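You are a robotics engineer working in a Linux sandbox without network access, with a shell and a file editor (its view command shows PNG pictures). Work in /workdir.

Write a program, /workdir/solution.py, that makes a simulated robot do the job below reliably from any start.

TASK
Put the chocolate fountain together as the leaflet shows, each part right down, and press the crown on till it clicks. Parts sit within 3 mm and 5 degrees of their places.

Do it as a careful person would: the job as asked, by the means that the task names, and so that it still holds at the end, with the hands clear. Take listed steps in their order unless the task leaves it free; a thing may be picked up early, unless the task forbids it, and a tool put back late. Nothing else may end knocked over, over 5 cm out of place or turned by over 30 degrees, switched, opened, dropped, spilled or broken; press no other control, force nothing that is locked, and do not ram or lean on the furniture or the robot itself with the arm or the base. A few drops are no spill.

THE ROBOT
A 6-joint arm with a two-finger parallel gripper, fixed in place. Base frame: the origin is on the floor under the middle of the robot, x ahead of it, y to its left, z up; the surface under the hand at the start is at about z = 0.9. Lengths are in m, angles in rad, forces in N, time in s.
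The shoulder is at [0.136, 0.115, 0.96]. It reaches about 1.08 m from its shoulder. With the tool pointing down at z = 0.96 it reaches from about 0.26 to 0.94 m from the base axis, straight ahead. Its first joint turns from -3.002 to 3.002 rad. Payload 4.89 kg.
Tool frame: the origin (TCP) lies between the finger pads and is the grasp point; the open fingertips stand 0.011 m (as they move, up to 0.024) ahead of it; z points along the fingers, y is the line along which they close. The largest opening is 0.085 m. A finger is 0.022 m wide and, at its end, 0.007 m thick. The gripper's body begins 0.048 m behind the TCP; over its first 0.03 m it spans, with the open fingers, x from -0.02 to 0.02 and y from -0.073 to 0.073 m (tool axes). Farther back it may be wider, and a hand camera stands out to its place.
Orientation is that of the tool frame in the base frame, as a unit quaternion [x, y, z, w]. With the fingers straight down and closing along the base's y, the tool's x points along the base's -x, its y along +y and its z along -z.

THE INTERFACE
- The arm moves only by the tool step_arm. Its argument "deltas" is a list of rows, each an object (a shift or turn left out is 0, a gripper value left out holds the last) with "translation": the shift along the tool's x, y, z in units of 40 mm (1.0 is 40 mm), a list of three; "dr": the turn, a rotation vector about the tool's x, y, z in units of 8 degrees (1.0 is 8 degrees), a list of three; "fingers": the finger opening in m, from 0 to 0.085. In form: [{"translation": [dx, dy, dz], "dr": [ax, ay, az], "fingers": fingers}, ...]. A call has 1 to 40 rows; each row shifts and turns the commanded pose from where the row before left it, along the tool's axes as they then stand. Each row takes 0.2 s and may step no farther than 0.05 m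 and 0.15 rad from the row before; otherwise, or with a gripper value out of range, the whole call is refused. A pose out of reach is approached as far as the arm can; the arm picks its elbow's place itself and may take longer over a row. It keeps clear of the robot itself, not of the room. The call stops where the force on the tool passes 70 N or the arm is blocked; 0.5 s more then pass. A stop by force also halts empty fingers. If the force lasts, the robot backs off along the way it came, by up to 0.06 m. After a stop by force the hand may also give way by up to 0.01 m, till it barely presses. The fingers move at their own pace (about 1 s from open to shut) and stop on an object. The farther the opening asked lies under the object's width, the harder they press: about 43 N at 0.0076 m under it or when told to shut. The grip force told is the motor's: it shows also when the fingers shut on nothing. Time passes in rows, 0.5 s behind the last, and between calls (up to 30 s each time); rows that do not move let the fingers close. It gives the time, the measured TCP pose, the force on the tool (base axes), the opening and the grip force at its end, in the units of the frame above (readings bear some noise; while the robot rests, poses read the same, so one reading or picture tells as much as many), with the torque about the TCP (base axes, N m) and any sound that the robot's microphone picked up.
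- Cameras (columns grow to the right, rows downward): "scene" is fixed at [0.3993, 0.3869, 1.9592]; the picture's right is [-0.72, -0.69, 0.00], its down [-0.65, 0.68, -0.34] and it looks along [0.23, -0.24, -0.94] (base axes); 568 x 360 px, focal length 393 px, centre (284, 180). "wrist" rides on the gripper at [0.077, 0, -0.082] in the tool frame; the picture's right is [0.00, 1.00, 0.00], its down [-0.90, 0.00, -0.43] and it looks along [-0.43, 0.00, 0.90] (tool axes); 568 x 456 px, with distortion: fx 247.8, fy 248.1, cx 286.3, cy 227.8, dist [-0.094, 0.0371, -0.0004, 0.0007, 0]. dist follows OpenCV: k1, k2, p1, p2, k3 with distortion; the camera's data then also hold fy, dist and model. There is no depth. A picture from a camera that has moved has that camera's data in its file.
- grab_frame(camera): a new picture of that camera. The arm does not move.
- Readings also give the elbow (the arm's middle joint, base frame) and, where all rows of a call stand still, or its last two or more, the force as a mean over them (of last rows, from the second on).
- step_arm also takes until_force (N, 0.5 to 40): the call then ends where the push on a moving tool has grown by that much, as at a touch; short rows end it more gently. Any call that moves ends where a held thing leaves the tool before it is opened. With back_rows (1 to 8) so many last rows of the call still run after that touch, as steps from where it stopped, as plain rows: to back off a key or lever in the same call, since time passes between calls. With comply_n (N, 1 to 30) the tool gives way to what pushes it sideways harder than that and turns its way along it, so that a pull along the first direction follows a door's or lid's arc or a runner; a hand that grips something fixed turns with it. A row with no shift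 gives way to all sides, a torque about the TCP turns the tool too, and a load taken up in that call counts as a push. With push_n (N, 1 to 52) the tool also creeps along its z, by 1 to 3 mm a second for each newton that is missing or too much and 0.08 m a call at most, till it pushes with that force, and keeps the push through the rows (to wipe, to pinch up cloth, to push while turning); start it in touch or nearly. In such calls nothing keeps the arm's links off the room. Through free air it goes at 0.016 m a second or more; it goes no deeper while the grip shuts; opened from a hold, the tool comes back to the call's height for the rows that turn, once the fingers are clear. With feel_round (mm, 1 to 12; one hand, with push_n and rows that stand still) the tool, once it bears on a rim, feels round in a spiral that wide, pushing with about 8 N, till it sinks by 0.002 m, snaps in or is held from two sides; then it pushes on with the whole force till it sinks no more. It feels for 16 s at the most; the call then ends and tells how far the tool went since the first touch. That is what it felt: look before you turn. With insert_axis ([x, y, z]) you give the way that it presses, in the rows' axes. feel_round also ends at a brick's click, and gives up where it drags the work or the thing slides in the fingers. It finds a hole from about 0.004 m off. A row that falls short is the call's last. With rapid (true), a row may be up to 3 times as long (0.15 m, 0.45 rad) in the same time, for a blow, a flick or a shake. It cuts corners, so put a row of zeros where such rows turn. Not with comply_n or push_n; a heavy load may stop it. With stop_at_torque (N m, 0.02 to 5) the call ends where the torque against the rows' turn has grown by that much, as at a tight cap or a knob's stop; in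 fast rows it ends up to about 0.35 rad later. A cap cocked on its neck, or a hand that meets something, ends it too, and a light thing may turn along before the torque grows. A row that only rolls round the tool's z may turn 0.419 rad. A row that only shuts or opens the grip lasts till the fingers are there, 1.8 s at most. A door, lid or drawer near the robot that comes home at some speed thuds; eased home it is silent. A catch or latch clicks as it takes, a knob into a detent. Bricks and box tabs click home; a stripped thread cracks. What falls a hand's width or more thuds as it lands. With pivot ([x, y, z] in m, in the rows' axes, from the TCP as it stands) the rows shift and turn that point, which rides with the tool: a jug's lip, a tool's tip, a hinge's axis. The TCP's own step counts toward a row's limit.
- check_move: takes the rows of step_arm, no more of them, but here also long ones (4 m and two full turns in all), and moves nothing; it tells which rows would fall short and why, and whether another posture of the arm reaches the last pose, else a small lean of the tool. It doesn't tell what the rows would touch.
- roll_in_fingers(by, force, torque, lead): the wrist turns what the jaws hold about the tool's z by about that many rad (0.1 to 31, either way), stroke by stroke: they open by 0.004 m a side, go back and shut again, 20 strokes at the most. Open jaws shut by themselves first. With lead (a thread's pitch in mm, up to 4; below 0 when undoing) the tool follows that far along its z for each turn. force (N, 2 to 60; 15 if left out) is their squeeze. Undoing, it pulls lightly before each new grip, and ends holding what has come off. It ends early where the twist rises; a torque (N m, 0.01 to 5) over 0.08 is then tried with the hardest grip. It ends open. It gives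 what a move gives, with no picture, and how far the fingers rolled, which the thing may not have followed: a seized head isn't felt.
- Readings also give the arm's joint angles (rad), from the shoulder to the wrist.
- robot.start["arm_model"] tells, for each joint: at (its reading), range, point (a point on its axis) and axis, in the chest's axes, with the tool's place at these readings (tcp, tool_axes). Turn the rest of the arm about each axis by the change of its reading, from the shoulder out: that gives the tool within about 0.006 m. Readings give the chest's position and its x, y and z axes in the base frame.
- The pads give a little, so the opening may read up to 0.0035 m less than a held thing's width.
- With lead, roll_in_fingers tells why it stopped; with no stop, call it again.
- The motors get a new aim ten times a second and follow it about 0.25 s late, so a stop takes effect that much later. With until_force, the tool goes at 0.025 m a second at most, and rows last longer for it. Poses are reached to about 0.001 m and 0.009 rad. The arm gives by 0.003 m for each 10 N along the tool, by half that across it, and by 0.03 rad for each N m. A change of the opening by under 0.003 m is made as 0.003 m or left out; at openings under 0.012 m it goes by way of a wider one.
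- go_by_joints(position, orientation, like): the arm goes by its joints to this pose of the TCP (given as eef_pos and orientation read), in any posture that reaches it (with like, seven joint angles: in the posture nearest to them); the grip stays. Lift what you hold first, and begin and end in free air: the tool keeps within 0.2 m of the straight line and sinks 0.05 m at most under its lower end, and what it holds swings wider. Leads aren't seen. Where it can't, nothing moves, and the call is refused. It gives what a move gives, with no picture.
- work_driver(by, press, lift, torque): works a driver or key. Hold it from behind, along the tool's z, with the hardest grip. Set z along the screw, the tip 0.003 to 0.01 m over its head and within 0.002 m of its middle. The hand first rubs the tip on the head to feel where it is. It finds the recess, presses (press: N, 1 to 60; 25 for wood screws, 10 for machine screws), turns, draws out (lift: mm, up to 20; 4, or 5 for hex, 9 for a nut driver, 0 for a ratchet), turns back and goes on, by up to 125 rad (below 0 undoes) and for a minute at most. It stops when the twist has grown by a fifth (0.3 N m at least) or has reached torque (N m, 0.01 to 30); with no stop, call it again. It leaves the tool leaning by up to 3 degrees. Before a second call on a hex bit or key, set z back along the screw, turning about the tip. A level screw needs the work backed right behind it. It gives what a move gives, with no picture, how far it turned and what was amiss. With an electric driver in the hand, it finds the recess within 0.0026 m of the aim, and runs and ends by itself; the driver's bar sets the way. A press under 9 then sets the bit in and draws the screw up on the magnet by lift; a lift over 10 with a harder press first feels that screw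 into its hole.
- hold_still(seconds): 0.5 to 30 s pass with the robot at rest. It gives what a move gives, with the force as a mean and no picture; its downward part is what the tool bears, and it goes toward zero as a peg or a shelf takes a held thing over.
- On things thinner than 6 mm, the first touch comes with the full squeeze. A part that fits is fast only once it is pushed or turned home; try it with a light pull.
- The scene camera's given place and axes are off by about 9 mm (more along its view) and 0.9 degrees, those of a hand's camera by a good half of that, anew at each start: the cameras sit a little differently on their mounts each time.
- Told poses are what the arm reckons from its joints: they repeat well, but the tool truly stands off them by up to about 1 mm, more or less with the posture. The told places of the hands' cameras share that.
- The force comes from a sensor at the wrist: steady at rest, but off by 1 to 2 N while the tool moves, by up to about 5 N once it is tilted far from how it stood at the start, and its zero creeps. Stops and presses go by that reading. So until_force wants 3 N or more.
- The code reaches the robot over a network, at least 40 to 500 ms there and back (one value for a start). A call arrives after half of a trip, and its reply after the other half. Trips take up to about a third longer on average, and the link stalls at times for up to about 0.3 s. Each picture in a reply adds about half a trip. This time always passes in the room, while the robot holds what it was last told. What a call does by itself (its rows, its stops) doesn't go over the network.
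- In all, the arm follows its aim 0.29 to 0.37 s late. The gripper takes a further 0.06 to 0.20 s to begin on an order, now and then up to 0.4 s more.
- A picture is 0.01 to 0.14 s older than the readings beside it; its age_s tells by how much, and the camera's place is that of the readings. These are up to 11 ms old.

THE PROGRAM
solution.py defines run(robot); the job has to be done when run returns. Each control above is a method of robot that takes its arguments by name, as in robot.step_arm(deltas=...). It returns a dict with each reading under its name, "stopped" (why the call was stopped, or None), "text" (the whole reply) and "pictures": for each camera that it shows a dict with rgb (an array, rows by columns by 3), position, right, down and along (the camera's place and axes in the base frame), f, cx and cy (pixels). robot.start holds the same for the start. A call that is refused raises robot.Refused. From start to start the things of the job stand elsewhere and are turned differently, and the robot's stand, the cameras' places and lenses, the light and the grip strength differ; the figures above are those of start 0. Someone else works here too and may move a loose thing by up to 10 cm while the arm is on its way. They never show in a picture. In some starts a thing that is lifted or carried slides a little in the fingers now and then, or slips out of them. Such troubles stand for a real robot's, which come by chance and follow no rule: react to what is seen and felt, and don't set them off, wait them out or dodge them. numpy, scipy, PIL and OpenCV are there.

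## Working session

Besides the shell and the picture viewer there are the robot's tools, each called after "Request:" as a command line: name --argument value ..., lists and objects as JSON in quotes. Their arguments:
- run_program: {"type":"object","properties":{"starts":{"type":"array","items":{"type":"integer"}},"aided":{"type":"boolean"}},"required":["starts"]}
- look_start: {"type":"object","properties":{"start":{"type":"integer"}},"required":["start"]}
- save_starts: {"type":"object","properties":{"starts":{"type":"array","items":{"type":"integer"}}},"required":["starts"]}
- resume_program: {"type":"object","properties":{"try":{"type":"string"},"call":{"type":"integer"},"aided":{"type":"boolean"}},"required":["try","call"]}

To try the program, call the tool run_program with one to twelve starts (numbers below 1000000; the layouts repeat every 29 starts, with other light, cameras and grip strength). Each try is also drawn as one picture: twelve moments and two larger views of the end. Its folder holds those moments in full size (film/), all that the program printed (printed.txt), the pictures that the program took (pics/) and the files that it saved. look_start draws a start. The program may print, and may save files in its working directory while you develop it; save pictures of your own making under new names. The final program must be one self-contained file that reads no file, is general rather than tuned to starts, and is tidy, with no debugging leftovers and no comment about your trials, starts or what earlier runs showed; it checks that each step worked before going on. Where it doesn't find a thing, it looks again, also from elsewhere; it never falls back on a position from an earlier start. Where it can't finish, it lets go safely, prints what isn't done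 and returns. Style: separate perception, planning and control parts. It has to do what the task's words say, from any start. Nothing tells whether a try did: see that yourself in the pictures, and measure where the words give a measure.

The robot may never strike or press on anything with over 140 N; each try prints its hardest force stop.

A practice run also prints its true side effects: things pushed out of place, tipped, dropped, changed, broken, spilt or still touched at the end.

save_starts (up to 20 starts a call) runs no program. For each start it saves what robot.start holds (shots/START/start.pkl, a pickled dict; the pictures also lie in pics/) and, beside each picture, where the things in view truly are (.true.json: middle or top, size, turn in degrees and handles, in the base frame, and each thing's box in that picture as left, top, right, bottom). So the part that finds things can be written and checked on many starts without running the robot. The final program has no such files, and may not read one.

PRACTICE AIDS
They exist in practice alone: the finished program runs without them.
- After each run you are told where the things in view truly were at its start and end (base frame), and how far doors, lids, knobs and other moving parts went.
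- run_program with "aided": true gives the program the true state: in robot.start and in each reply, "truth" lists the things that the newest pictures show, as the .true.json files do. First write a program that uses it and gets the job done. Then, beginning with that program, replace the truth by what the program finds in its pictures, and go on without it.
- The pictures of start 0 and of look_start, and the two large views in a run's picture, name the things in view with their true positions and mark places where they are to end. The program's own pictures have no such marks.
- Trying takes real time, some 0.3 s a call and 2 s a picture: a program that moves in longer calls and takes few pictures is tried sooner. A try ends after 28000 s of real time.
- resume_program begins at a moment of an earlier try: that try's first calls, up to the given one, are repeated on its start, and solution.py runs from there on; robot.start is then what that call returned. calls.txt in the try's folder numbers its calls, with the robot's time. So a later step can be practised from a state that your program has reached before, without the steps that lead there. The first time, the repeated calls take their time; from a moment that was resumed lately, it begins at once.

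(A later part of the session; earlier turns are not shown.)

```bash
cd /workdir && cat src/10_models.py
```

```text
"""Assemble the chocolate fountain as its leaflet shows.

Every part is a body of revolution.  Its outline is fitted to the edges in the wrist
camera's pictures, grips and paths are planned against a model of the arm, and each
part is lowered onto its place by sight and by feel.  Lengths are in m unless told.
"""
from dataclasses import dataclass, field, replace
from itertools import product

import cv2
import numpy as np
from scipy import ndimage
from scipy.spatial.transform import Rotation

MM = 1e-3
DEG = np.pi / 180
UP = np.array([0.0, 0.0, 1.0])
COUNTER_Z = 0.9
MAT_Z = COUNTER_Z + 8 * MM


class Trouble(Exception):
    """A step did not go as planned."""
    weight = 1


class NoWay(Trouble):
    """The arm cannot get to a pose from where it is."""


class DeadEnd(Trouble):
    """A trouble that a further try is unlikely to mend."""
    weight = 5


# ======================================================================== geometry

def norm(v):
    return np.linalg.norm(v, axis=-1)


def unit(v):
    return v / np.maximum(norm(v), 1e-12)[..., None]


def limited(vector, length):
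    return unit(vector) * min(norm(vector), length)


def turn(rotvec):
    return Rotation.from_rotvec(rotvec).as_matrix()


def rotvec_of(matrix):
    return Rotation.from_matrix(matrix).as_rotvec()


def angle_between(a, b):
    return np.arctan2(norm(np.cross(a, b)), np.dot(a, b))


def shortest_turn(a, b):
    """The smallest rotation that takes direction a to direction b."""
    across = np.cross(a, b)
    if norm(across) < 1e-9:
        across = np.cross(a, np.eye(3)[np.argmin(np.abs(a))])
    return turn(unit(across) * angle_between(a, b))


def heading(azimuth):
    return np.array([np.cos(azimuth), np.sin(azimuth), 0.0])


def across(vector, axis):
    """The part of a vector that lies across an axis."""
    return vector - np.dot(vector, axis) * axis


@dataclass(frozen=True)
class Pose:
    """A place p and axes R (as columns)."""
    p: np.ndarray
    R: np.ndarray

    def shifted(self, by):
        return Pose(self.p + by, self.R)


def tool_axes(azimuth, lean):
    """Fingers down with the camera facing `azimuth`, then leant that way by `lean`.

    A negative lean brings the camera over the grasp point, a positive one lowers it.
    """
    return turn(azimuth * UP) @ turn([0, -lean, 0]) @ np.diag([-1.0, 1.0, -1.0])


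# ======================================================================== the parts

class Shape:
    """A body of revolution: a closed profile of (radius, height[, mark]) in mm.

    Corners and flanks show in a picture where they form an outline.  Marks: 'c' is a
    crease that shows from any side, 'x' a corner and 'f' a flank that is of no use.
    """

    def __init__(self, name, profile, rests=(0,)):
        self.name = name
        self.corners = np.array([p[:2] for p in profile], float) * MM
        self.marks = [p[2] if len(p) > 2 else "" for p in profile]
        self.runs = np.roll(self.corners, -1, axis=0) - self.corners
        self.normals = unit(self.runs)[:, ::-1] * [1, -1]
        self.radius, self.height = self.corners.max(axis=0)
        self.rests = [tilt * DEG for tilt in rests]
        solid = np.zeros((800, 440), np.uint8)
        cv2.fillPoly(solid, [np.int32((self.corners / MM + [0, 110]) * 16)], 1, shift=3)
        self._distance = ((ndimage.distance_transform_edt(1 - solid)
                           - ndimage.distance_transform_edt(solid)) * 0.5 * MM)

    def distance(self, radius, height):
        """How far points lie from the surface; far points read too near."""
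        row = np.clip(np.rint((height / MM + 110) * 2), 0, 799).astype(int)
        col = np.clip(np.rint(radius / MM * 2), 0, 439).astype(int)
        return self._distance[row, col]

    def depth_under_middle(self, tilt):
        """How far the lowest point lies under the middle, at a tilt."""
        radius, height = self.corners.T
        return np.max(radius * np.sin(tilt) - (height - self.height / 2) * np.cos(tilt))

    def hides(self, points, eye):
        """Which points (own axes) this shape hides from the eye."""
        length = norm(eye - points)[:, None]
        ray = (eye - points) / length
        rise = np.where(np.abs(self.runs[:, 1]) < 1e-6, 1e-6, self.runs[:, 1])
        slope = self.runs[:, 0] / rise
        above = points[:, 2:] - self.corners[:, 1]
        r0, r1 = self.corners[:, 0] + slope * above, slope * ray[:, 2:]
        a = (ray[:, :2] ** 2).sum(1, keepdims=True) - r1 ** 2
        b = (ray[:, :2] * points[:, :2]).sum(1, keepdims=True) - r0 * r1
        c = (points[:, :2] ** 2).sum(1, keepdims=True) - r0 ** 2
        meets = b * b > a * c
        root = np.sqrt(np.maximum(b * b - a * c, 0))
        hidden = np.zeros(len(points), bool)
        for sign in (-1, 1):
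            t = (-b + sign * root) / np.where(np.abs(a) < 1e-12, 1e-12, a)
            share = (above + t * ray[:, 2:]) / rise
            hidden |= (meets & (t > 0.8 * MM) & (t < length) & (share >= 0) & (share <= 1)).any(1)
        return hidden

    def edges(self, eye, spacing):
        """Points on the edges that the eye sees and their tangents, in own axes."""
        far, bearing = np.hypot(eye[0], eye[1]), np.arctan2(eye[1], eye[0])
        found = []
        for i, ((radius, height), mark) in enumerate(zip(self.corners, self.marks)):
            before, after = self.normals[i - 1], self.normals[i]
            if radius > 0 and "x" not in mark:
                t = np.linspace(0, 2 * np.pi, max(12, int(2 * np.pi * radius / spacing)), False)
                faces = [n[0] * (far * np.cos(t) - radius) + n[1] * (eye[2] - height) > 0
                         for n in (before, after)]
                convex = before[0] * after[1] > before[1] * after[0]
                t = t[(faces[0] != faces[1]) & convex | faces[0] & faces[1] & ("c" in mark)]
                out = np.stack([np.cos(t + bearing), np.sin(t + bearing), 0 * t], 1)
                normal = unit(before + after)
                found.append((out * radius + height * UP, out[:, [1, 0, 2]] * [-1, 1, 0],
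                              out * normal[0] + normal[1] * UP))
            run = self.runs[i]
            if norm(run) > 2.5 * MM and after[0] > 1e-3 and "f" not in mark:
                cosine = (radius * after[0] - after[1] * (eye[2] - height)) / (after[0] * far + 1e-12)
                if abs(cosine) < 1:
                    count = max(1, int(norm(run) / spacing))
                    along = self.corners[i] + (np.arange(count)[:, None] + 0.5) / count * run
                    for side in (-1, 1):
                        plane = np.array([heading(bearing + side * np.arccos(cosine)), UP])
                        found.append((along @ plane, np.tile(unit(run) @ plane, (count, 1)),
                                      np.tile(after @ plane, (count, 1))))
        points, tangents, normals = (np.concatenate(x) for x in zip(*found))
        seen = ~self.hides(points + normals * 0.1 * MM, eye)
        return points[seen], tangents[seen]


def tier_shape(name, radius, height, bore):
    """A dome under a collar that is 12 mm long and 3 mm thick."""
    collar, dome = bore + 3, height - 11
    arc = [(collar + (radius - collar) * np.cos(t), dome * np.sin(t))
           for t in np.array([12, 30, 50, 70]) * DEG]
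    return Shape(name, [(radius - 2, 0, "x"), (radius, 0, "c"), *arc, (collar, dome, "c"),
                        (collar, height - 1.2), (collar - 1.2, height, "x"),
                        (bore, height, "c"), (bore, dome - 1)], rests=(0, 10, 180))


BASE = Shape("base", [
    (0, 0), (67, 0), (70, 5), (69.3, 16), (65, 38), (58, 66), (54, 70, "c"), (16, 70, "c"),
    (16, 79.5), (13.7, 82), (3.3, 82, "x"), (3.3, 99.7), (2, 101), (0, 101)])
BASIN = Shape("basin", [
    (16.5, 0), (64.5, 0), (87, 32.6), (87, 35, "c"), (84, 35, "x"), (62, 3, "x"), (19.5, 3, "c"),
    (19.5, 16.6), (18.3, 18, "x"), (16.5, 18, "c")], rests=(0, 8))
AUGER = Shape("auger", [
    (0, 0), (8.5, 0), (8.5, 22), (4, 27, "xf"), (4, 28, "xf"), (9.7, 28, "xf"), (9.7, 135, "x"),
    (4, 135, "x"), (4, 152, "c"), (0, 152)], rests=(0, 90))
LOWER_TOWER = Shape("lower tower", [
    (20, 0), (23, 0), (23, 52.6, "x"), (26, 52.6), (26, 55, "c"), (23, 55, "x"), (23, 88.6),
    (21.8, 90, "x"), (20, 90, "c")], rests=(0, 90, 180))
UPPER_TOWER = Shape("upper tower", [
    (12.5, 0), (18.3, 0), (19.5, 1.2), (19.5, 14, "x"), (23, 14, "c"), (23, 22, "c"), (19, 22, "x"),
    (19, 60.8), (17.8, 62, "x"), (16, 62, "x"), (16, 96.8), (14.8, 98, "x"), (12.5, 98, "c")],
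    rests=(0, 95, 180))
LARGE_TIER = tier_shape("large tier", 64, 35, 23.5)
MEDIUM_TIER = tier_shape("medium tier", 52, 32, 19.5)
SMALL_TIER = tier_shape("small tier", 40, 29, 16.5)
CROWN = Shape("crown", [
    (16.5, 0), (19.3, 0), (19.3, 11, "x"), (26, 22, "c"), (23, 22, "c"), (12.5, 13, "c"),
    (12.5, 10), (16.5, 10, "x")], rests=(0, 20, 180, 74))
PEG = Shape("peg", [(0, 0), (4, 0), (4, 18), (0, 18)])     # on the mat, for the auger to stand on
SHAPES = (BASE, BASIN, LARGE_TIER, MEDIUM_TIER, SMALL_TIER, LOWER_TOWER, UPPER_TOWER, CROWN, AUGER)


@dataclass(frozen=True)
class Body:
    """A shape at a place: the middle of its foot and its axis.

    These are in the base frame, or in the tool's frame for a body that is held.
    """
    shape: Shape
    foot: np.ndarray
    axis: np.ndarray
    held: bool = False

    def at(self, height):
        return self.foot + height * self.axis

    @property
    def middle(self):
        return self.at(self.shape.height / 2)

    @property
    def top(self):
        return self.at(self.shape.height)

    @property
    def tilt(self):
        return angle_between(self.axis, UP)

    @property
    def lies(self):
        return 45 * DEG < self.tilt < 135 * DEG

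    @property
    def flipped(self):
        return replace(self, foot=self.top, axis=-self.axis)

    def shifted(self, by):
        return replace(self, foot=self.foot + by)

    def in_room(self, tool):
        if not self.held:
            return self
        return Body(self.shape, tool.p + tool.R @ self.foot, tool.R @ self.axis)

    def in_hand(self, tool):
        return Body(self.shape, (self.foot - tool.p) @ tool.R, self.axis @ tool.R, held=True)

    def distance(self, points):
        offset = points - self.foot
        height = offset @ self.axis
        radius = np.sqrt(np.maximum((offset ** 2).sum(-1) - height ** 2, 0))
        return self.shape.distance(radius, height)


# ======================================================================== the hand

def fingertip(opening):
    """How far the fingertips stand ahead of the TCP; they advance as they close."""
    link = 57 * MM
    return 11 * MM + link * (np.sqrt(1 - (opening / 2 / link - 0.103) ** 2) - 0.767)


def hand_prisms(opening):
    """Convex blocks that cover the gripper: (half width in x, outline in y and z), in mm."""
    y, z = opening / 2 / MM, fingertip(opening) / MM
    blocks = [(11, [(y, z), (y + 7.5, z), (y + 7.5, z - 38), (y, z - 38)]),
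              (9, [(y + 7, z - 4), (y + 13, z - 6), (y + 17, z - 40), (y + 7, z - 40)]),
              (15, [(y + 3, z - 38), (y + 27, z - 35), (y + 34, z - 46), (y + 3, z - 50)]),
              (20, [(y + 1, z - 46), (y + 30, z - 46), (70, -66), (6, -80)]),
              (22, [(0, -48), (38, -48), (38, -80), (0, -80)]),
              (38, [(0, -68), (34, -68), (34, -85), (0, -85)])]
    return [np.array([(x, side * a, b) for x in (-half, half) for a, b in outline]) * MM
            for half, outline in blocks for side in (-1, 1)]
```

```bash
cd /workdir && cat src/30_planning.py
```

```text
# ======================================================================== planning

RANDOM = np.random.default_rng(0)
CAMERA = np.array([0.077, 0.0, -0.082])
CLEAR_SIGHT = unit(np.array([-0.16, 0.0, 1.0]))     # the middle of what the fingers leave in view


class Kinematics:
    """The arm, elbow up; joint angles come as rows of six."""

    def __init__(self, start):
        model = start["arm_model"]
        points, axes = np.array(model["point"]), np.array(model["axis"])
        self.shoulder = points[0] + start["chest position"]
        self.upper_arm, self.forearm = (
            norm(across(points[j] - points[i], unit(axes[1]))) for i, j in ((1, 3), (3, 4)))
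        self.side = (points[5] - points[0]) @ unit(axes[1])
        self.wrist = abs((points[6] - points[5]) @ unit(axes[5]))
        self.hand = (np.array(model["tcp"]) - points[5]) @ unit(axes[6])
        self.low, self.high = np.array(model["range"])[[0, 1, 3, 4, 5, 6]].T
        self.low[[2, 4]], self.high[4] = (0.2, 0.25), np.pi - 0.25

    @staticmethod
    def _plane(swing):
        zero = np.zeros_like(swing)
        return (np.stack([np.cos(swing), np.sin(swing), zero], -1),
                np.stack([-np.sin(swing), np.cos(swing), zero], -1))

    def solve(self, p, R):
        """Joint angles for tool poses; NaN where out of reach."""
        x, z = R[..., 0], R[..., 2]
        centre = p - self.hand * z - self.shoulder
        with np.errstate(invalid="ignore"):
            swing = np.arctan2(centre[..., 1], centre[..., 0]) - np.arcsin(self.side / norm(centre[..., :2]))
            out, left = self._plane(swing)
            link = unit(np.cross(z, left))
            first = centre - self.wrist * link
            u, v = (first * out).sum(-1), first[..., 2]
            a, b = self.upper_arm, self.forearm
            elbow = np.arccos((u * u + v * v - a * a - b * b) / (2 * a * b))
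            lift = np.arctan2(u, v) - np.arctan2(b * np.sin(elbow), a + b * np.cos(elbow))
            pitch = np.arctan2(-link[..., 2], (link * out).sum(-1))
            roll = np.arctan2((np.cross(-link, x) * z).sum(-1), -(link * x).sum(-1))
            bend = np.arccos((z * left).sum(-1))
        return np.stack([swing, lift, elbow, lift + elbow - pitch, bend, roll], -1)

    def slack(self, joints):
        """How far the nearest joint is from its end; negative where out of reach."""
        return np.nan_to_num(np.minimum(joints - self.low, self.high - joints).min(-1), nan=-1)

    def place(self, joints):
        """The tool's place and axes, and the elbow and wrist joints' places."""
        swing, lift, elbow, wrist, bend, roll = (joints[..., i, None] for i in range(6))
        out, left = self._plane(swing[..., 0])
        at_elbow = self.shoulder + self.upper_arm * (np.sin(lift) * out + np.cos(lift) * UP)
        first = at_elbow + self.forearm * (np.sin(lift + elbow) * out + np.cos(lift + elbow) * UP)
        pitch = lift + elbow - wrist
        link = np.cos(pitch) * out - np.sin(pitch) * UP
        second = first + self.side * left
        centre = second + self.wrist * link
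        z = np.cos(bend) * left + np.sin(bend) * np.cross(left, link)
        x = -np.cos(roll) * link - np.sin(roll) * np.cross(z, link)
        R = np.stack([x, np.cross(z, x), z], -1)
        return centre + self.hand * z, R, (at_elbow, first, second, centre)


def hand_balls(opening):
    """Balls (x, y, z, radius in the tool frame) that cover the pads, and the rest of the hand."""
    y, z = opening / 2 / MM, fingertip(opening) / MM
    pads = [(x, y + 3.5, z - back, 3.5) for x in (-8.5, 0, 8.5) for back in (2.5, 10, 18, 26, 34)]
    pads += [(x, y + 9, z - back, 5.5) for x in (-4, 4) for back in (11, 21, 31)]
    links = [(x, y + side, z - back, 9) for x in (-6, 6) for side, back in ((11, 42), (22, 43))]
    links += [(x, y + 10 + (5 - y) * k, z - 54 - (26 + z - 54 + 30) * k, 9)
              for x in (-11, 11) for k in (0, 0.33, 0.67)]
    links += [(0, y + 24 + (34 - y) * k, z - 45 - (z + 20) * k, 15) for k in (0.35, 0.7, 1)]
    links += [(x, side, -58, 10) for x in (-11, 11) for side in (8, 26)] + [(0, 30, -80, 24)]
    body = [(0, 0, -100, 41), (0, 0, -135, 44), (0, 0, -170, 44), (0, 0, -205, 44),
            (80, 0, -97, 27), (58, 0, -118, 20)]

    def mirrored(balls):
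        return balls + [(a, -b, c, r) for a, b, c, r in balls]
    return np.array(mirrored(pads)) * MM, np.array(mirrored(links) + body) * MM


def body_balls(body, radius=5 * MM):
    """Balls that line the outside of a body."""
    shape, axes = body.shape, shortest_turn(UP, body.axis)
    hull = cv2.convexHull(np.float32(np.r_[shape.corners, shape.corners * [-1, 1]]))[:, 0]
    rings = [a + (b - a) * k for a, b in zip(hull, np.roll(hull, -1, 0)) if min(a[0], b[0]) > 0
             for k in np.linspace(0, 1, 2 + int(norm(b - a) / 0.02))]
    rings = np.unique(np.round(np.array(rings) / (2 * MM)), axis=0) * 2 * MM
    points = np.array([max(r - radius, 0) * heading(t) + np.clip(h, radius, shape.height - radius) * UP
                       for r, h in rings for t in np.linspace(0, 2 * np.pi, 5 + int(r / (5 * MM)), False)])
    return np.c_[body.foot + points @ axes.T, np.full(len(points), radius)]


@dataclass
class Room:
    """What the hand has to keep clear of."""
    kinematics: Kinematics
    mat: Mat = None
    bodies: dict = field(default_factory=dict)
    unsure: bool = True     # a part may stand anywhere
    peg: Body = None

    def obstacles(self, without):
        return [body for body in [*self.bodies.values(), self.peg] if body and body.shape not in without]

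    def without(self, *shapes):
        return replace(self, bodies={shape: body for shape, body in self.bodies.items() if shape not in shapes})

    def _fixed_distance(self, points):
        """To the counter, and to the space behind and beside the mat where other things stand."""
        z = points[..., 2]
        if self.mat is None:
            return z - (COUNTER_Z + 0.2)
        x, y = np.moveaxis(self.mat.local(points), -1, 0)
        (deep, wide), side = self.mat.half, np.abs(y)
        blocks = [(np.maximum(np.abs(x) - deep, side - wide), MAT_Z),
                  (deep + 0.012 + 0.2 * (z - COUNTER_Z) - x, COUNTER_Z + 0.3),
                  (np.maximum(wide + 0.1 - side, -deep - 0.1 - x), COUNTER_Z + 0.12),
                  (np.maximum(wide + 0.25 - side, -deep - 0.1 - x), COUNTER_Z + 0.45)]
        if self.unsure:
            blocks.append((-deep - 0.25 - x, MAT_Z + AUGER.height))
        distance = z - COUNTER_Z
        for beside, top in blocks:
            outside = np.hypot(np.maximum(beside, 0), np.maximum(z - top, 0))
            distance = np.minimum(distance, outside + np.minimum(np.maximum(beside, z - top), 0))
        return distance

    def gap(self, points, radii, without=(), fixed=True):
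        """The smallest gap between balls (..., n, 3) and the room."""
        distance = self._fixed_distance(points) if fixed else np.full(points.shape[:-1], 1.0)
        for body in self.obstacles(without):
            distance = np.minimum(distance, body.distance(points))
        return (distance - radii).min(-1)

    def arm_gap(self, joints):
        """The gap between the arm's links and the room, or the hand."""
        p, R, (elbow, first, second, centre) = self.kinematics.place(joints)
        forearm = np.stack([elbow + (first - elbow) * k for k in np.linspace(0, 1, 9)], -2)
        wrist = np.stack([(first + second) / 2, second, second + 0.25 * (second - centre),
                          (second + centre) / 2, centre, centre - 0.02 * R[..., 2]], -2)
        gap = np.minimum(self.gap(forearm, np.linspace(0.06, 0.048, 9)), self.gap(wrist, 0.048))
        hand = carried(np.array([[0.08, 0, -0.1], [0, 0.06, -0.06], [0, -0.06, -0.06], [0, 0, 0]]), p, R)
        return np.minimum(gap, norm(hand[..., None, :] - forearm[..., None, :, :]).min((-1, -2)) - 0.09)


def carried(points, p, R):
    """Points of the tool frame in the base frame, for each of many tool poses."""
    return p[..., None, :] + points[:, :3] @ np.swapaxes(R, -1, -2)


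@dataclass(frozen=True)
class Step:
    """One picture of the leaflet."""
    shape: Shape
    onto: Shape
    seat: float         # height of its foot over the foot of the part that it sits on
    sleeve: float       # length of the close fit


LEAFLET = tuple(Step(shape, onto, seat * MM, sleeve * MM) for shape, onto, seat, sleeve in (
    (BASIN, BASE, 70, 12), (AUGER, BASE, 82, 19), (LOWER_TOWER, BASIN, 3, 15),
    (LARGE_TIER, LOWER_TOWER, 32, 35), (UPPER_TOWER, LOWER_TOWER, 76, 14),
    (MEDIUM_TIER, UPPER_TOWER, 2, 40), (SMALL_TIER, UPPER_TOWER, 45, 36), (CROWN, UPPER_TOWER, 88, 10)))


@dataclass(frozen=True)
class Grip:
    """Where the fingers take a part across its axis."""
    shape: Shape
    width: float
    low: float          # height of the fingers' lowest corner over the end that it stands on
    lean: float         # the lean of the hand that suits it best
    inverted: bool      # for a part that stands on its head

    @property
    def pinch(self):
        """The height over the part's foot at which the pads bear."""
        return self.shape.height - self.low - 5 * MM if self.inverted else self.low + 5 * MM

    @property
    def open_width(self):
        return self.width + 16 * MM

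    def _held(self, lean, corner, frame=np.eye(3)):
        """The part in the tool's frame, with the hand leant in a frame and its lowest corner at a point."""
        R = frame @ tool_axes(0, lean)
        tool = Pose(corner - R @ [np.copysign(11 * MM, lean), 0, fingertip(self.width)], R)
        foot, axis = (self.shape.height * UP, -UP) if self.inverted else (np.zeros(3), UP)
        return Body(self.shape, foot, axis).in_hand(tool)

    def holds(self, body):
        """The ways to hold a body: (how poorly it suits, the body in the tool's frame)."""
        for lean, back in product(np.arange(-75, 76, 5) * DEG, (0, 4 * MM, 8 * MM) if body.lies else (0,)):
            misfit = ((lean - self.lean) / (20 * DEG)) ** 2
            ahead = np.interp(abs(lean) / DEG, [0, 20, 35, 50, 90], [-11, -6, -1, 2.5, 12]) * MM - back
            yield (min(misfit, 3 + 0.3 * np.sqrt(misfit)) + back / (6 * MM),
                   self._held(lean, np.array([np.copysign(1, lean) * ahead, 0, self.low])))

    def squared(self, held):
        """A held body once the pads have centred and squared it."""
        axis = unit(held.axis * [1, 0, 1])
        return replace(held, foot=held.at(self.pinch) * [1, 0, 1] - self.pinch * axis, axis=axis)

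    def landings(self, held):
        """The ways to put a held body down, to stand or else to lie: (tool axes, height to let go at)."""
        upright = np.arctan2(-held.axis[0], -held.axis[2])
        steady = 0.7 * np.arctan2(self.shape.corners[1, 0], self.shape.height / 2)

        def misfit(lean):
            tilt = np.arccos(np.cos(lean - upright))
            return tilt if tilt < steady else steady + abs(tilt - 90 * DEG)
        return [(tool_axes(0, lean), 0) for lean in sorted([upright, *np.arange(-70, 41, 5) * DEG], key=misfit)]

    def retreat(self, axes):
        """How the open fingers draw back, before they rise, from bodies put down with these axes."""
        return 0 * axes


class RimGrip(Grip):
    """Where the fingers take an upturned tier by its wall, with one of them inside."""
    open_width = 26 * MM

    def holds(self, body):
        """A hand that leans far can turn the tier over; any other can only bring it to a better place."""
        for (lean, misfit), side in product(((60, 0), (55, 0.5), (50, 2), (15, 20), (-15, 20), (-45, 20)), (-1, 1)):
            corner = np.array([np.sin(lean * DEG) * 7 * MM, side * (self.shape.radius - 6 * MM), self.low])
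            yield misfit, self._held(lean * DEG, corner, turn([-side * 19 * DEG, 0, 0]))

    def squared(self, held):
        return held

    def landings(self, held):
        """Far enough past its edge to tip onto its foot, or else upturned as it is."""
        x, y, z = held.axis
        roll, upright = turn([0, 0, -np.arctan(y / x)]), -np.copysign(np.arccos(-z), x)
        return [(tool_axes(0, upright - np.copysign(tilt * DEG, upright)) @ roll, fall * MM)
                for tilt, fall in product((40, 46, 52, 58, 63), (0, 10))] + [(shortest_turn(held.axis, -UP), 0)]

    def retreat(self, axes):
        return -(self.shape.radius + 35 * MM) * unit(axes * [1, 1, 0]) * (axes[..., 2:] > 0)


GRIPS = [Grip(shape, width * MM, low * MM, lean * DEG, inverted) for shape, width, low, lean, inverted in (
    (BASE, 32, 72, 0, False), (BASIN, 39, 5.5, -40, False),
    (AUGER, 19.4, 98, 15, False), (AUGER, 19.4, 55, -65, True), (AUGER, 19.4, 100, -65, True),
    (LOWER_TOWER, 46, 63, -50, False), (LOWER_TOWER, 46, 55, -65, True),
    (UPPER_TOWER, 32, 65, -40, False), (UPPER_TOWER, 39, 86, -65, True),
    (LARGE_TIER, 53, 25, -50, False), (MEDIUM_TIER, 45, 22, -50, False), (SMALL_TIER, 39, 19, -45, False),
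    (CROWN, 52, 6, -35, False), (CROWN, 38.6, 12.5, -65, True))]
GRIPS += [RimGrip(tier, 5 * MM, tier.height - 12 * MM, 60 * DEG, True)
          for tier in (LARGE_TIER, MEDIUM_TIER, SMALL_TIER)]
AZIMUTHS = np.arange(24) * 15 * DEG
PRESS_OPENING = 40 * MM     # puts the fingertips on the crown's rim


def seat_of(room, step):
    """Where a part belongs."""
    return Body(step.shape, room.bodies[step.onto].at(step.seat), room.bodies[BASE].axis)


def grips_for(body):
    """The grip for the end that a body stands on; one that lies can be taken from either end."""
    return [grip for grip in GRIPS if grip.shape is body.shape and (body.lies or grip.inverted == (body.axis[2] < 0))]


def tool_poses(held, goal, azimuths=AZIMUTHS):
    """Tool poses that bring a held body to a goal, all round the goal's axis."""
    R = turn(azimuths[:, None] * goal.axis) @ shortest_turn(held.axis, goal.axis)
    return goal.foot - R @ held.foot, R


def nearest_tool_pose(tool, held, goal):
    """The tool pose that brings a held body to a goal with the least turn."""
    R = shortest_turn(tool.R @ held.axis, goal.axis) @ tool.R
    return Pose(goal.foot - R @ held.foot, R)


def stroke_cost(room, p, R, shifts, opening, touched):
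    """How poor straight strokes from tool poses are; infinite where they cannot be made.

    The pads may come close to the shapes in `touched`, and to what those rest on.
    """
    p = p[:, None] + np.asarray(shifts)
    R = np.broadcast_to(R[:, None], p.shape + (3,))
    joints = room.kinematics.solve(p, R)
    slack = room.kinematics.slack(joints).min(1)
    cost = np.full(len(p), np.inf)
    ok = (slack > 0.06) & (np.ptp(np.nan_to_num(joints[..., 5]), axis=1) < 1.5)
    if ok.any():
        p, R, (pads, rest) = p[ok], R[ok], hand_balls(opening)
        pad_gap = room.gap(carried(pads, p, R), pads[:, 3], without=touched).min(1)
        body_gap = room.gap(carried(rest, p, R), rest[:, 3]).min(1)
        arm_gap = room.arm_gap(joints[ok]).min(1)
        cost[ok] = np.where(
            (pad_gap > 1.5 * MM) & (body_gap > 3 * MM) & (arm_gap > 12 * MM),
            sum(4 * np.maximum(1 - have / want, 0) ** 2 for have, want in (
                (pad_gap, 10 * MM), (body_gap, 18 * MM), (arm_gap, 50 * MM), (slack[ok], 0.4))),
            np.inf)
    return cost, joints[:, 0]


def hover_over(grip, body):
    """The shift from a grip to where the open hand is clear of the part."""
    if body.lies:
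        return (body.shape.radius + 45 * MM) * UP
    return (body.shape.height - grip.low + 25 * MM) * body.axis * np.sign(body.axis[2])


def passing_height(room, body, stack):
    """How far a body has to rise for its foot to come level with the top of the stack."""
    return max((room.bodies[shape].top - body.foot) @ room.bodies[BASE].axis for shape in stack)


def sighting_height(room, step, goal, stack):
    """How far over its seat a part is brought in: well clear, with the stack in view through it."""
    return max(passing_height(room, goal, stack) + 30 * MM, step.sleeve + 42 * MM)


def plan_placing(room, grip, held, goal, rise, joints):
    """The best tool pose for setting a held part on a goal from `rise` above: (cost, pose)."""
    p, R = tool_poses(held, goal)
    shifts = np.linspace(0, rise + 5 * MM, 2 + int(rise / 0.025))[:, None] * goal.axis
    cost, ends = stroke_cost(room.without(grip.shape), p, R, shifts, grip.open_width, ())
    cost = cost + 0.1 * np.nan_to_num(np.abs(ends - joints).sum(-1))
    best = np.argmin(cost)
    return cost[best], Pose(p[best], R[best])


def plan_grip(room, shape, joints, shunned=(), goal=None, rise=0.0):
    """The best way to grip a part, if need be one that can set it on a goal from `rise` above.

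    Gives (grip, held body, tool pose), or None.
    """
    body = room.bodies[shape]
    holds = [(misfit + 8 * grip.inverted, grip, held) for grip in grips_for(body)
             if not (goal and grip.inverted) for misfit, held in grip.holds(body)]
    least, best = np.inf, None
    for misfit, grip, held in sorted(holds, key=lambda hold: hold[0]):
        if misfit > least:
            break
        p, R = tool_poses(held, body)
        shifts = np.linspace(0, 1, 4)[:, None] * hover_over(grip, body)
        cost, starts = stroke_cost(room, p, R, shifts, grip.open_width, (shape,))
        cost = cost + misfit + 0.05 * np.nan_to_num(np.abs(starts - joints).sum(-1))
        for pose in shunned:
            cost[(R * pose.R).sum((1, 2)) > 1 + 2 * np.cos(25 * DEG)] += 5
        for i in np.argsort(cost)[:3]:
            if cost[i] < least and goal:
                cost[i] += plan_placing(room, grip, held, goal, rise, starts[i])[0]
            if cost[i] < least:
                least, best = cost[i], (grip, held, Pose(p[i], R[i]))
    return best


def find_hemmed_in(room, stack, joints):
    """The first part that there would be no room to grip when its turn comes, or None."""
    room = room.without()
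    for step in LEAFLET[len(stack) - 1:]:
        if step.shape in room.bodies and not plan_grip(room, step.shape, joints):
            return step.shape
        room.bodies[step.shape] = seat_of(room, step)
    return None


def plan_clearing(room, stack, joints):
    """What to put aside so that no part is hemmed in: that part, a neighbour, or the top of the stack."""
    shape = find_hemmed_in(room, stack, joints)
    if shape is None or plan_grip(room, shape, joints):
        return shape
    for other in room.bodies:
        if other not in (shape, *stack) and plan_grip(room.without(other), shape, joints):
            return other
    return stack[-1] if plan_grip(room.without(*stack[1:]), shape, joints) else None


def _clearance(room, shape, spots):
    """How far from other things a part would stand at some spots (x, y)."""
    gaps = [norm(spots - body.at(height)[:2]) - body.shape.radius
            for body in room.obstacles([shape]) for height in np.linspace(0, body.shape.height, 4)]
    return np.min(gaps, axis=0, initial=1.0) - shape.radius


def plan_footing(room):
    """The nearest place where the base would stand with all its feet on the mat, or None."""
    shifts = np.array([far * heading(azimuth)[:2] for far, azimuth in product(np.arange(20, 141, 4) * MM, AZIMUTHS)])
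    spots = room.bodies[BASE].middle[:2] + shifts
    clearance = np.minimum(_clearance(room, BASE, spots), _clearance(room, BASE, spots - shifts / 2))
    inset = room.mat.inset(spots) * (clearance > 6 * MM)
    best = np.argmax(np.minimum(inset, 62 * MM) - 0.1 * norm(shifts))
    return Body(BASE, np.append(spots[best], MAT_Z), UP) if inset[best] > 20 * MM else None


def plan_parking(room, grip, held, tool, joints):
    """The tool pose that sets a held part on a free place of the mat, as upright as can be."""
    shape = grip.shape
    spots = np.array([room.mat.point(x, y)[:2]
                      for x, y in product(np.arange(-0.1, 0.09, 0.03), np.arange(-0.33, 0.34, 0.03))])
    clearance = _clearance(room, shape, spots)
    merit = (np.minimum(clearance, 0.1) - 0.1 * norm(spots - tool.p[:2])
             + np.minimum(norm(spots - room.bodies[BASE].foot[:2]), 0.2)
             - 0.5 * np.maximum(norm(spots - room.kinematics.shoulder[:2]), 0.65))
    spots = [spots[i] for i in np.argsort(-merit)[:24] if clearance[i] > 5 * MM]
    for axes, fall in grip.landings(held):
        R = turn(AZIMUTHS[:, None] * UP) @ axes
        height = MAT_Z + fall + shape.depth_under_middle(angle_between(R[0] @ held.axis, UP))
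        shifts = (np.outer([0, 0.03, 0.06, 0, 0, 0.06], UP)
                  + np.c_[[0, 0, 0, 0.5, 1, 1]] * grip.retreat(R @ held.axis)[:, None])
        for spot in spots:
            p = np.append(spot, height) - R @ held.middle
            cost, ends = stroke_cost(room.without(shape), p, R, shifts, grip.open_width, ())
            if np.isfinite(cost).any():
                best = np.argmin(cost + 0.1 * np.nan_to_num(np.abs(ends - joints).sum(-1)))
                return Pose(p[best], R[best])
    raise DeadEnd(f"there is no room to put the {shape.name} down")


def plan_press(room, crown, joints):
    """A tool pose, as upright as the reach allows, with both fingertips on the crown's rim."""
    for lean in np.arange(0, 46, 5) * DEG:
        R = tool_axes(0, lean)
        edge = np.array([11 * MM if lean else 0, 0, fingertip(PRESS_OPENING)])
        p, R = tool_poses(Body(CROWN, np.zeros(3), UP).in_hand(Pose(CROWN.height * UP - R @ edge, R)), crown)
        cost, ends = stroke_cost(room, p, R, [np.zeros(3), 0.03 * crown.axis], PRESS_OPENING, (CROWN,))
        if cost.min() < 1:
            best = np.argmin(cost + 0.1 * np.nan_to_num(np.abs(ends - joints).sum(-1)))
            return Pose(p[best], R[best])
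    raise DeadEnd("the crown is out of reach")


def moving_balls(opening, held):
    balls = list(hand_balls(opening))
    return np.concatenate(balls + ([] if held is None else [body_balls(held)]))


def hand_gap(room, tool, opening):
    """The gap between the empty hand and the room."""
    balls = moving_balls(opening, None)
    return room.gap(carried(balls, tool.p, tool.R), balls[:, 3])


def plan_lift(room, tool, opening, held, height):
    """A shift that raises a held part out from among its neighbours."""
    balls = moving_balls(opening, held)
    slants = () if held.shape is AUGER else (0.2, 0.5)      # the auger stands on a peg
    ways = [UP] + [UP + slant * heading(a) for slant in slants for a in AZIMUTHS[::2]]
    p = tool.p + np.array(ways)[:, None] * np.linspace(0.2, 1, 6)[:, None] * height
    R = np.broadcast_to(tool.R, p.shape + (3,))
    gap = room.gap(carried(balls, p, R), balls[:, 3], without=(held.shape,), fixed=False).min(1)
    merit = np.minimum(gap, 15 * MM) - 5 * MM * norm(np.array(ways)[:, :2])
    merit -= room.kinematics.slack(room.kinematics.solve(p, R)).min(1) < 0.02
    return ways[np.argmax(merit)] * height


def plan_route(room, start, goal, opening, held=None):
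    """Joint angles to pass through, in straight lines, from one tool pose to another."""
    kinematics, balls = room.kinematics, moving_balls(opening, held)
    without = () if held is None else (held.shape,)

    def gaps(joints):
        p, R, _ = kinematics.place(joints)
        return np.minimum(room.gap(carried(balls, p, R), balls[:, 3], without), room.arm_gap(joints) - 5 * MM), p

    def detours(pose):
        sideways = [-back * unit(pose.p * [1, 1, 0]) for back in (0, 0.08, 0.2, 0.35, -0.12)]
        if BASE in room.bodies:
            sideways.append(0.06 * unit((pose.p - room.bodies[BASE].foot) * [1, 1, 0]))
        shifts = [rise * UP + side for side in sideways for rise in (0, 0.05, 0.11, 0.18, 0.27)]
        joints = kinematics.solve(pose.p + np.array(shifts), np.tile(pose.R, (len(shifts), 1, 1)))
        return joints[(kinematics.slack(joints) > 0.02) | (np.arange(len(shifts)) == 0)]

    leaving, arriving = detours(start), detours(goal)
    ends = np.array([leaving[0], arriving[0]])
    if np.isnan(ends).any():
        raise NoWay("a pose is out of reach")
    end_gaps, end_places = gaps(ends)
    if end_gaps[1] < 0:
        raise NoWay("there is no room for the hand")
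    shortfalls = {}

    def shortfall(a, b):
        """By how much a leg comes closer to things than it should; its ends may lie close."""
        key = a.tobytes() + b.tobytes()
        if key not in shortfalls:
            gap, p = gaps(np.linspace(a, b, 2 + int(travel(a, b) / 0.015)))
            near_ends = end_gaps - 2 * MM + 0.15 * norm(p[:, None] - end_places)
            shortfalls[key] = max(0.0, np.max(np.minimum(near_ends.min(1), 30 * MM) - gap))
        return shortfalls[key]

    def travel(a, b):
        return np.abs(b - a) @ [0.8, 0.7, 0.4, 0.25, 0.25, 0.1]

    def strays(end):
        """The best to be reached of many postures scattered round an end."""
        joints = end + RANDOM.normal(size=(300, 6)) * RANDOM.uniform(0.2, 1, (300, 1)) * [0.3, 0.4, 0.6, 0.6, 0.6, 0.6]
        joints = joints[kinematics.slack(joints) > 0.1]
        return sorted(joints[gaps(joints)[0] > 35 * MM], key=lambda via: shortfall(end, via))[:15]

    def clearest(leaving, arriving):
        routes = [(ends[0], a, b, ends[1]) for a, b in product(leaving, arriving)]
        best = (np.inf, None)
        for route in sorted(routes, key=lambda route: sum(map(travel, route, route[1:]))):
            worst = max(shortfall(*route[:2]), shortfall(*route[2:]))
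            if worst < best[0]:
                best = min(best, (max(worst, shortfall(*route[1:3])), route), key=lambda item: item[0])
            if best[0] == 0:
                break
        return best

    lack, route = clearest(leaving, arriving)
    if lack > 12 * MM:
        lack, route = clearest([*leaving, *strays(ends[0])], [*arriving, *strays(ends[1])])
        print('  strays', round(lack * 1e3, 1))  # dbg
    if lack > 12 * MM:
        raise NoWay("there is no clear way for the arm")
    return route


def plan_sight(room, target, distance, azimuth, lean, opening):
    """A clear tool pose that looks at a point from about the way asked, or None."""
    options = np.array(list(product((1, 1.2, 1.45), np.arange(-4, 5) * 15 * DEG, np.arange(-3, 4) * 10 * DEG)))
    R = np.array([tool_axes(azimuth + a, lean + b) for _, a, b in options])
    p = target - R @ CAMERA - options[:, :1] * distance * (R @ CLEAR_SIGHT)
    cost, _ = stroke_cost(room, p, R, [np.zeros(3)], opening, ())
    cost = 3 * cost + np.abs(options - [1, 0, 0]) @ [2.5, 1, 2]
    best = np.argmin(cost)
    return Pose(p[best], R[best]) if np.isfinite(cost[best]) else None
```

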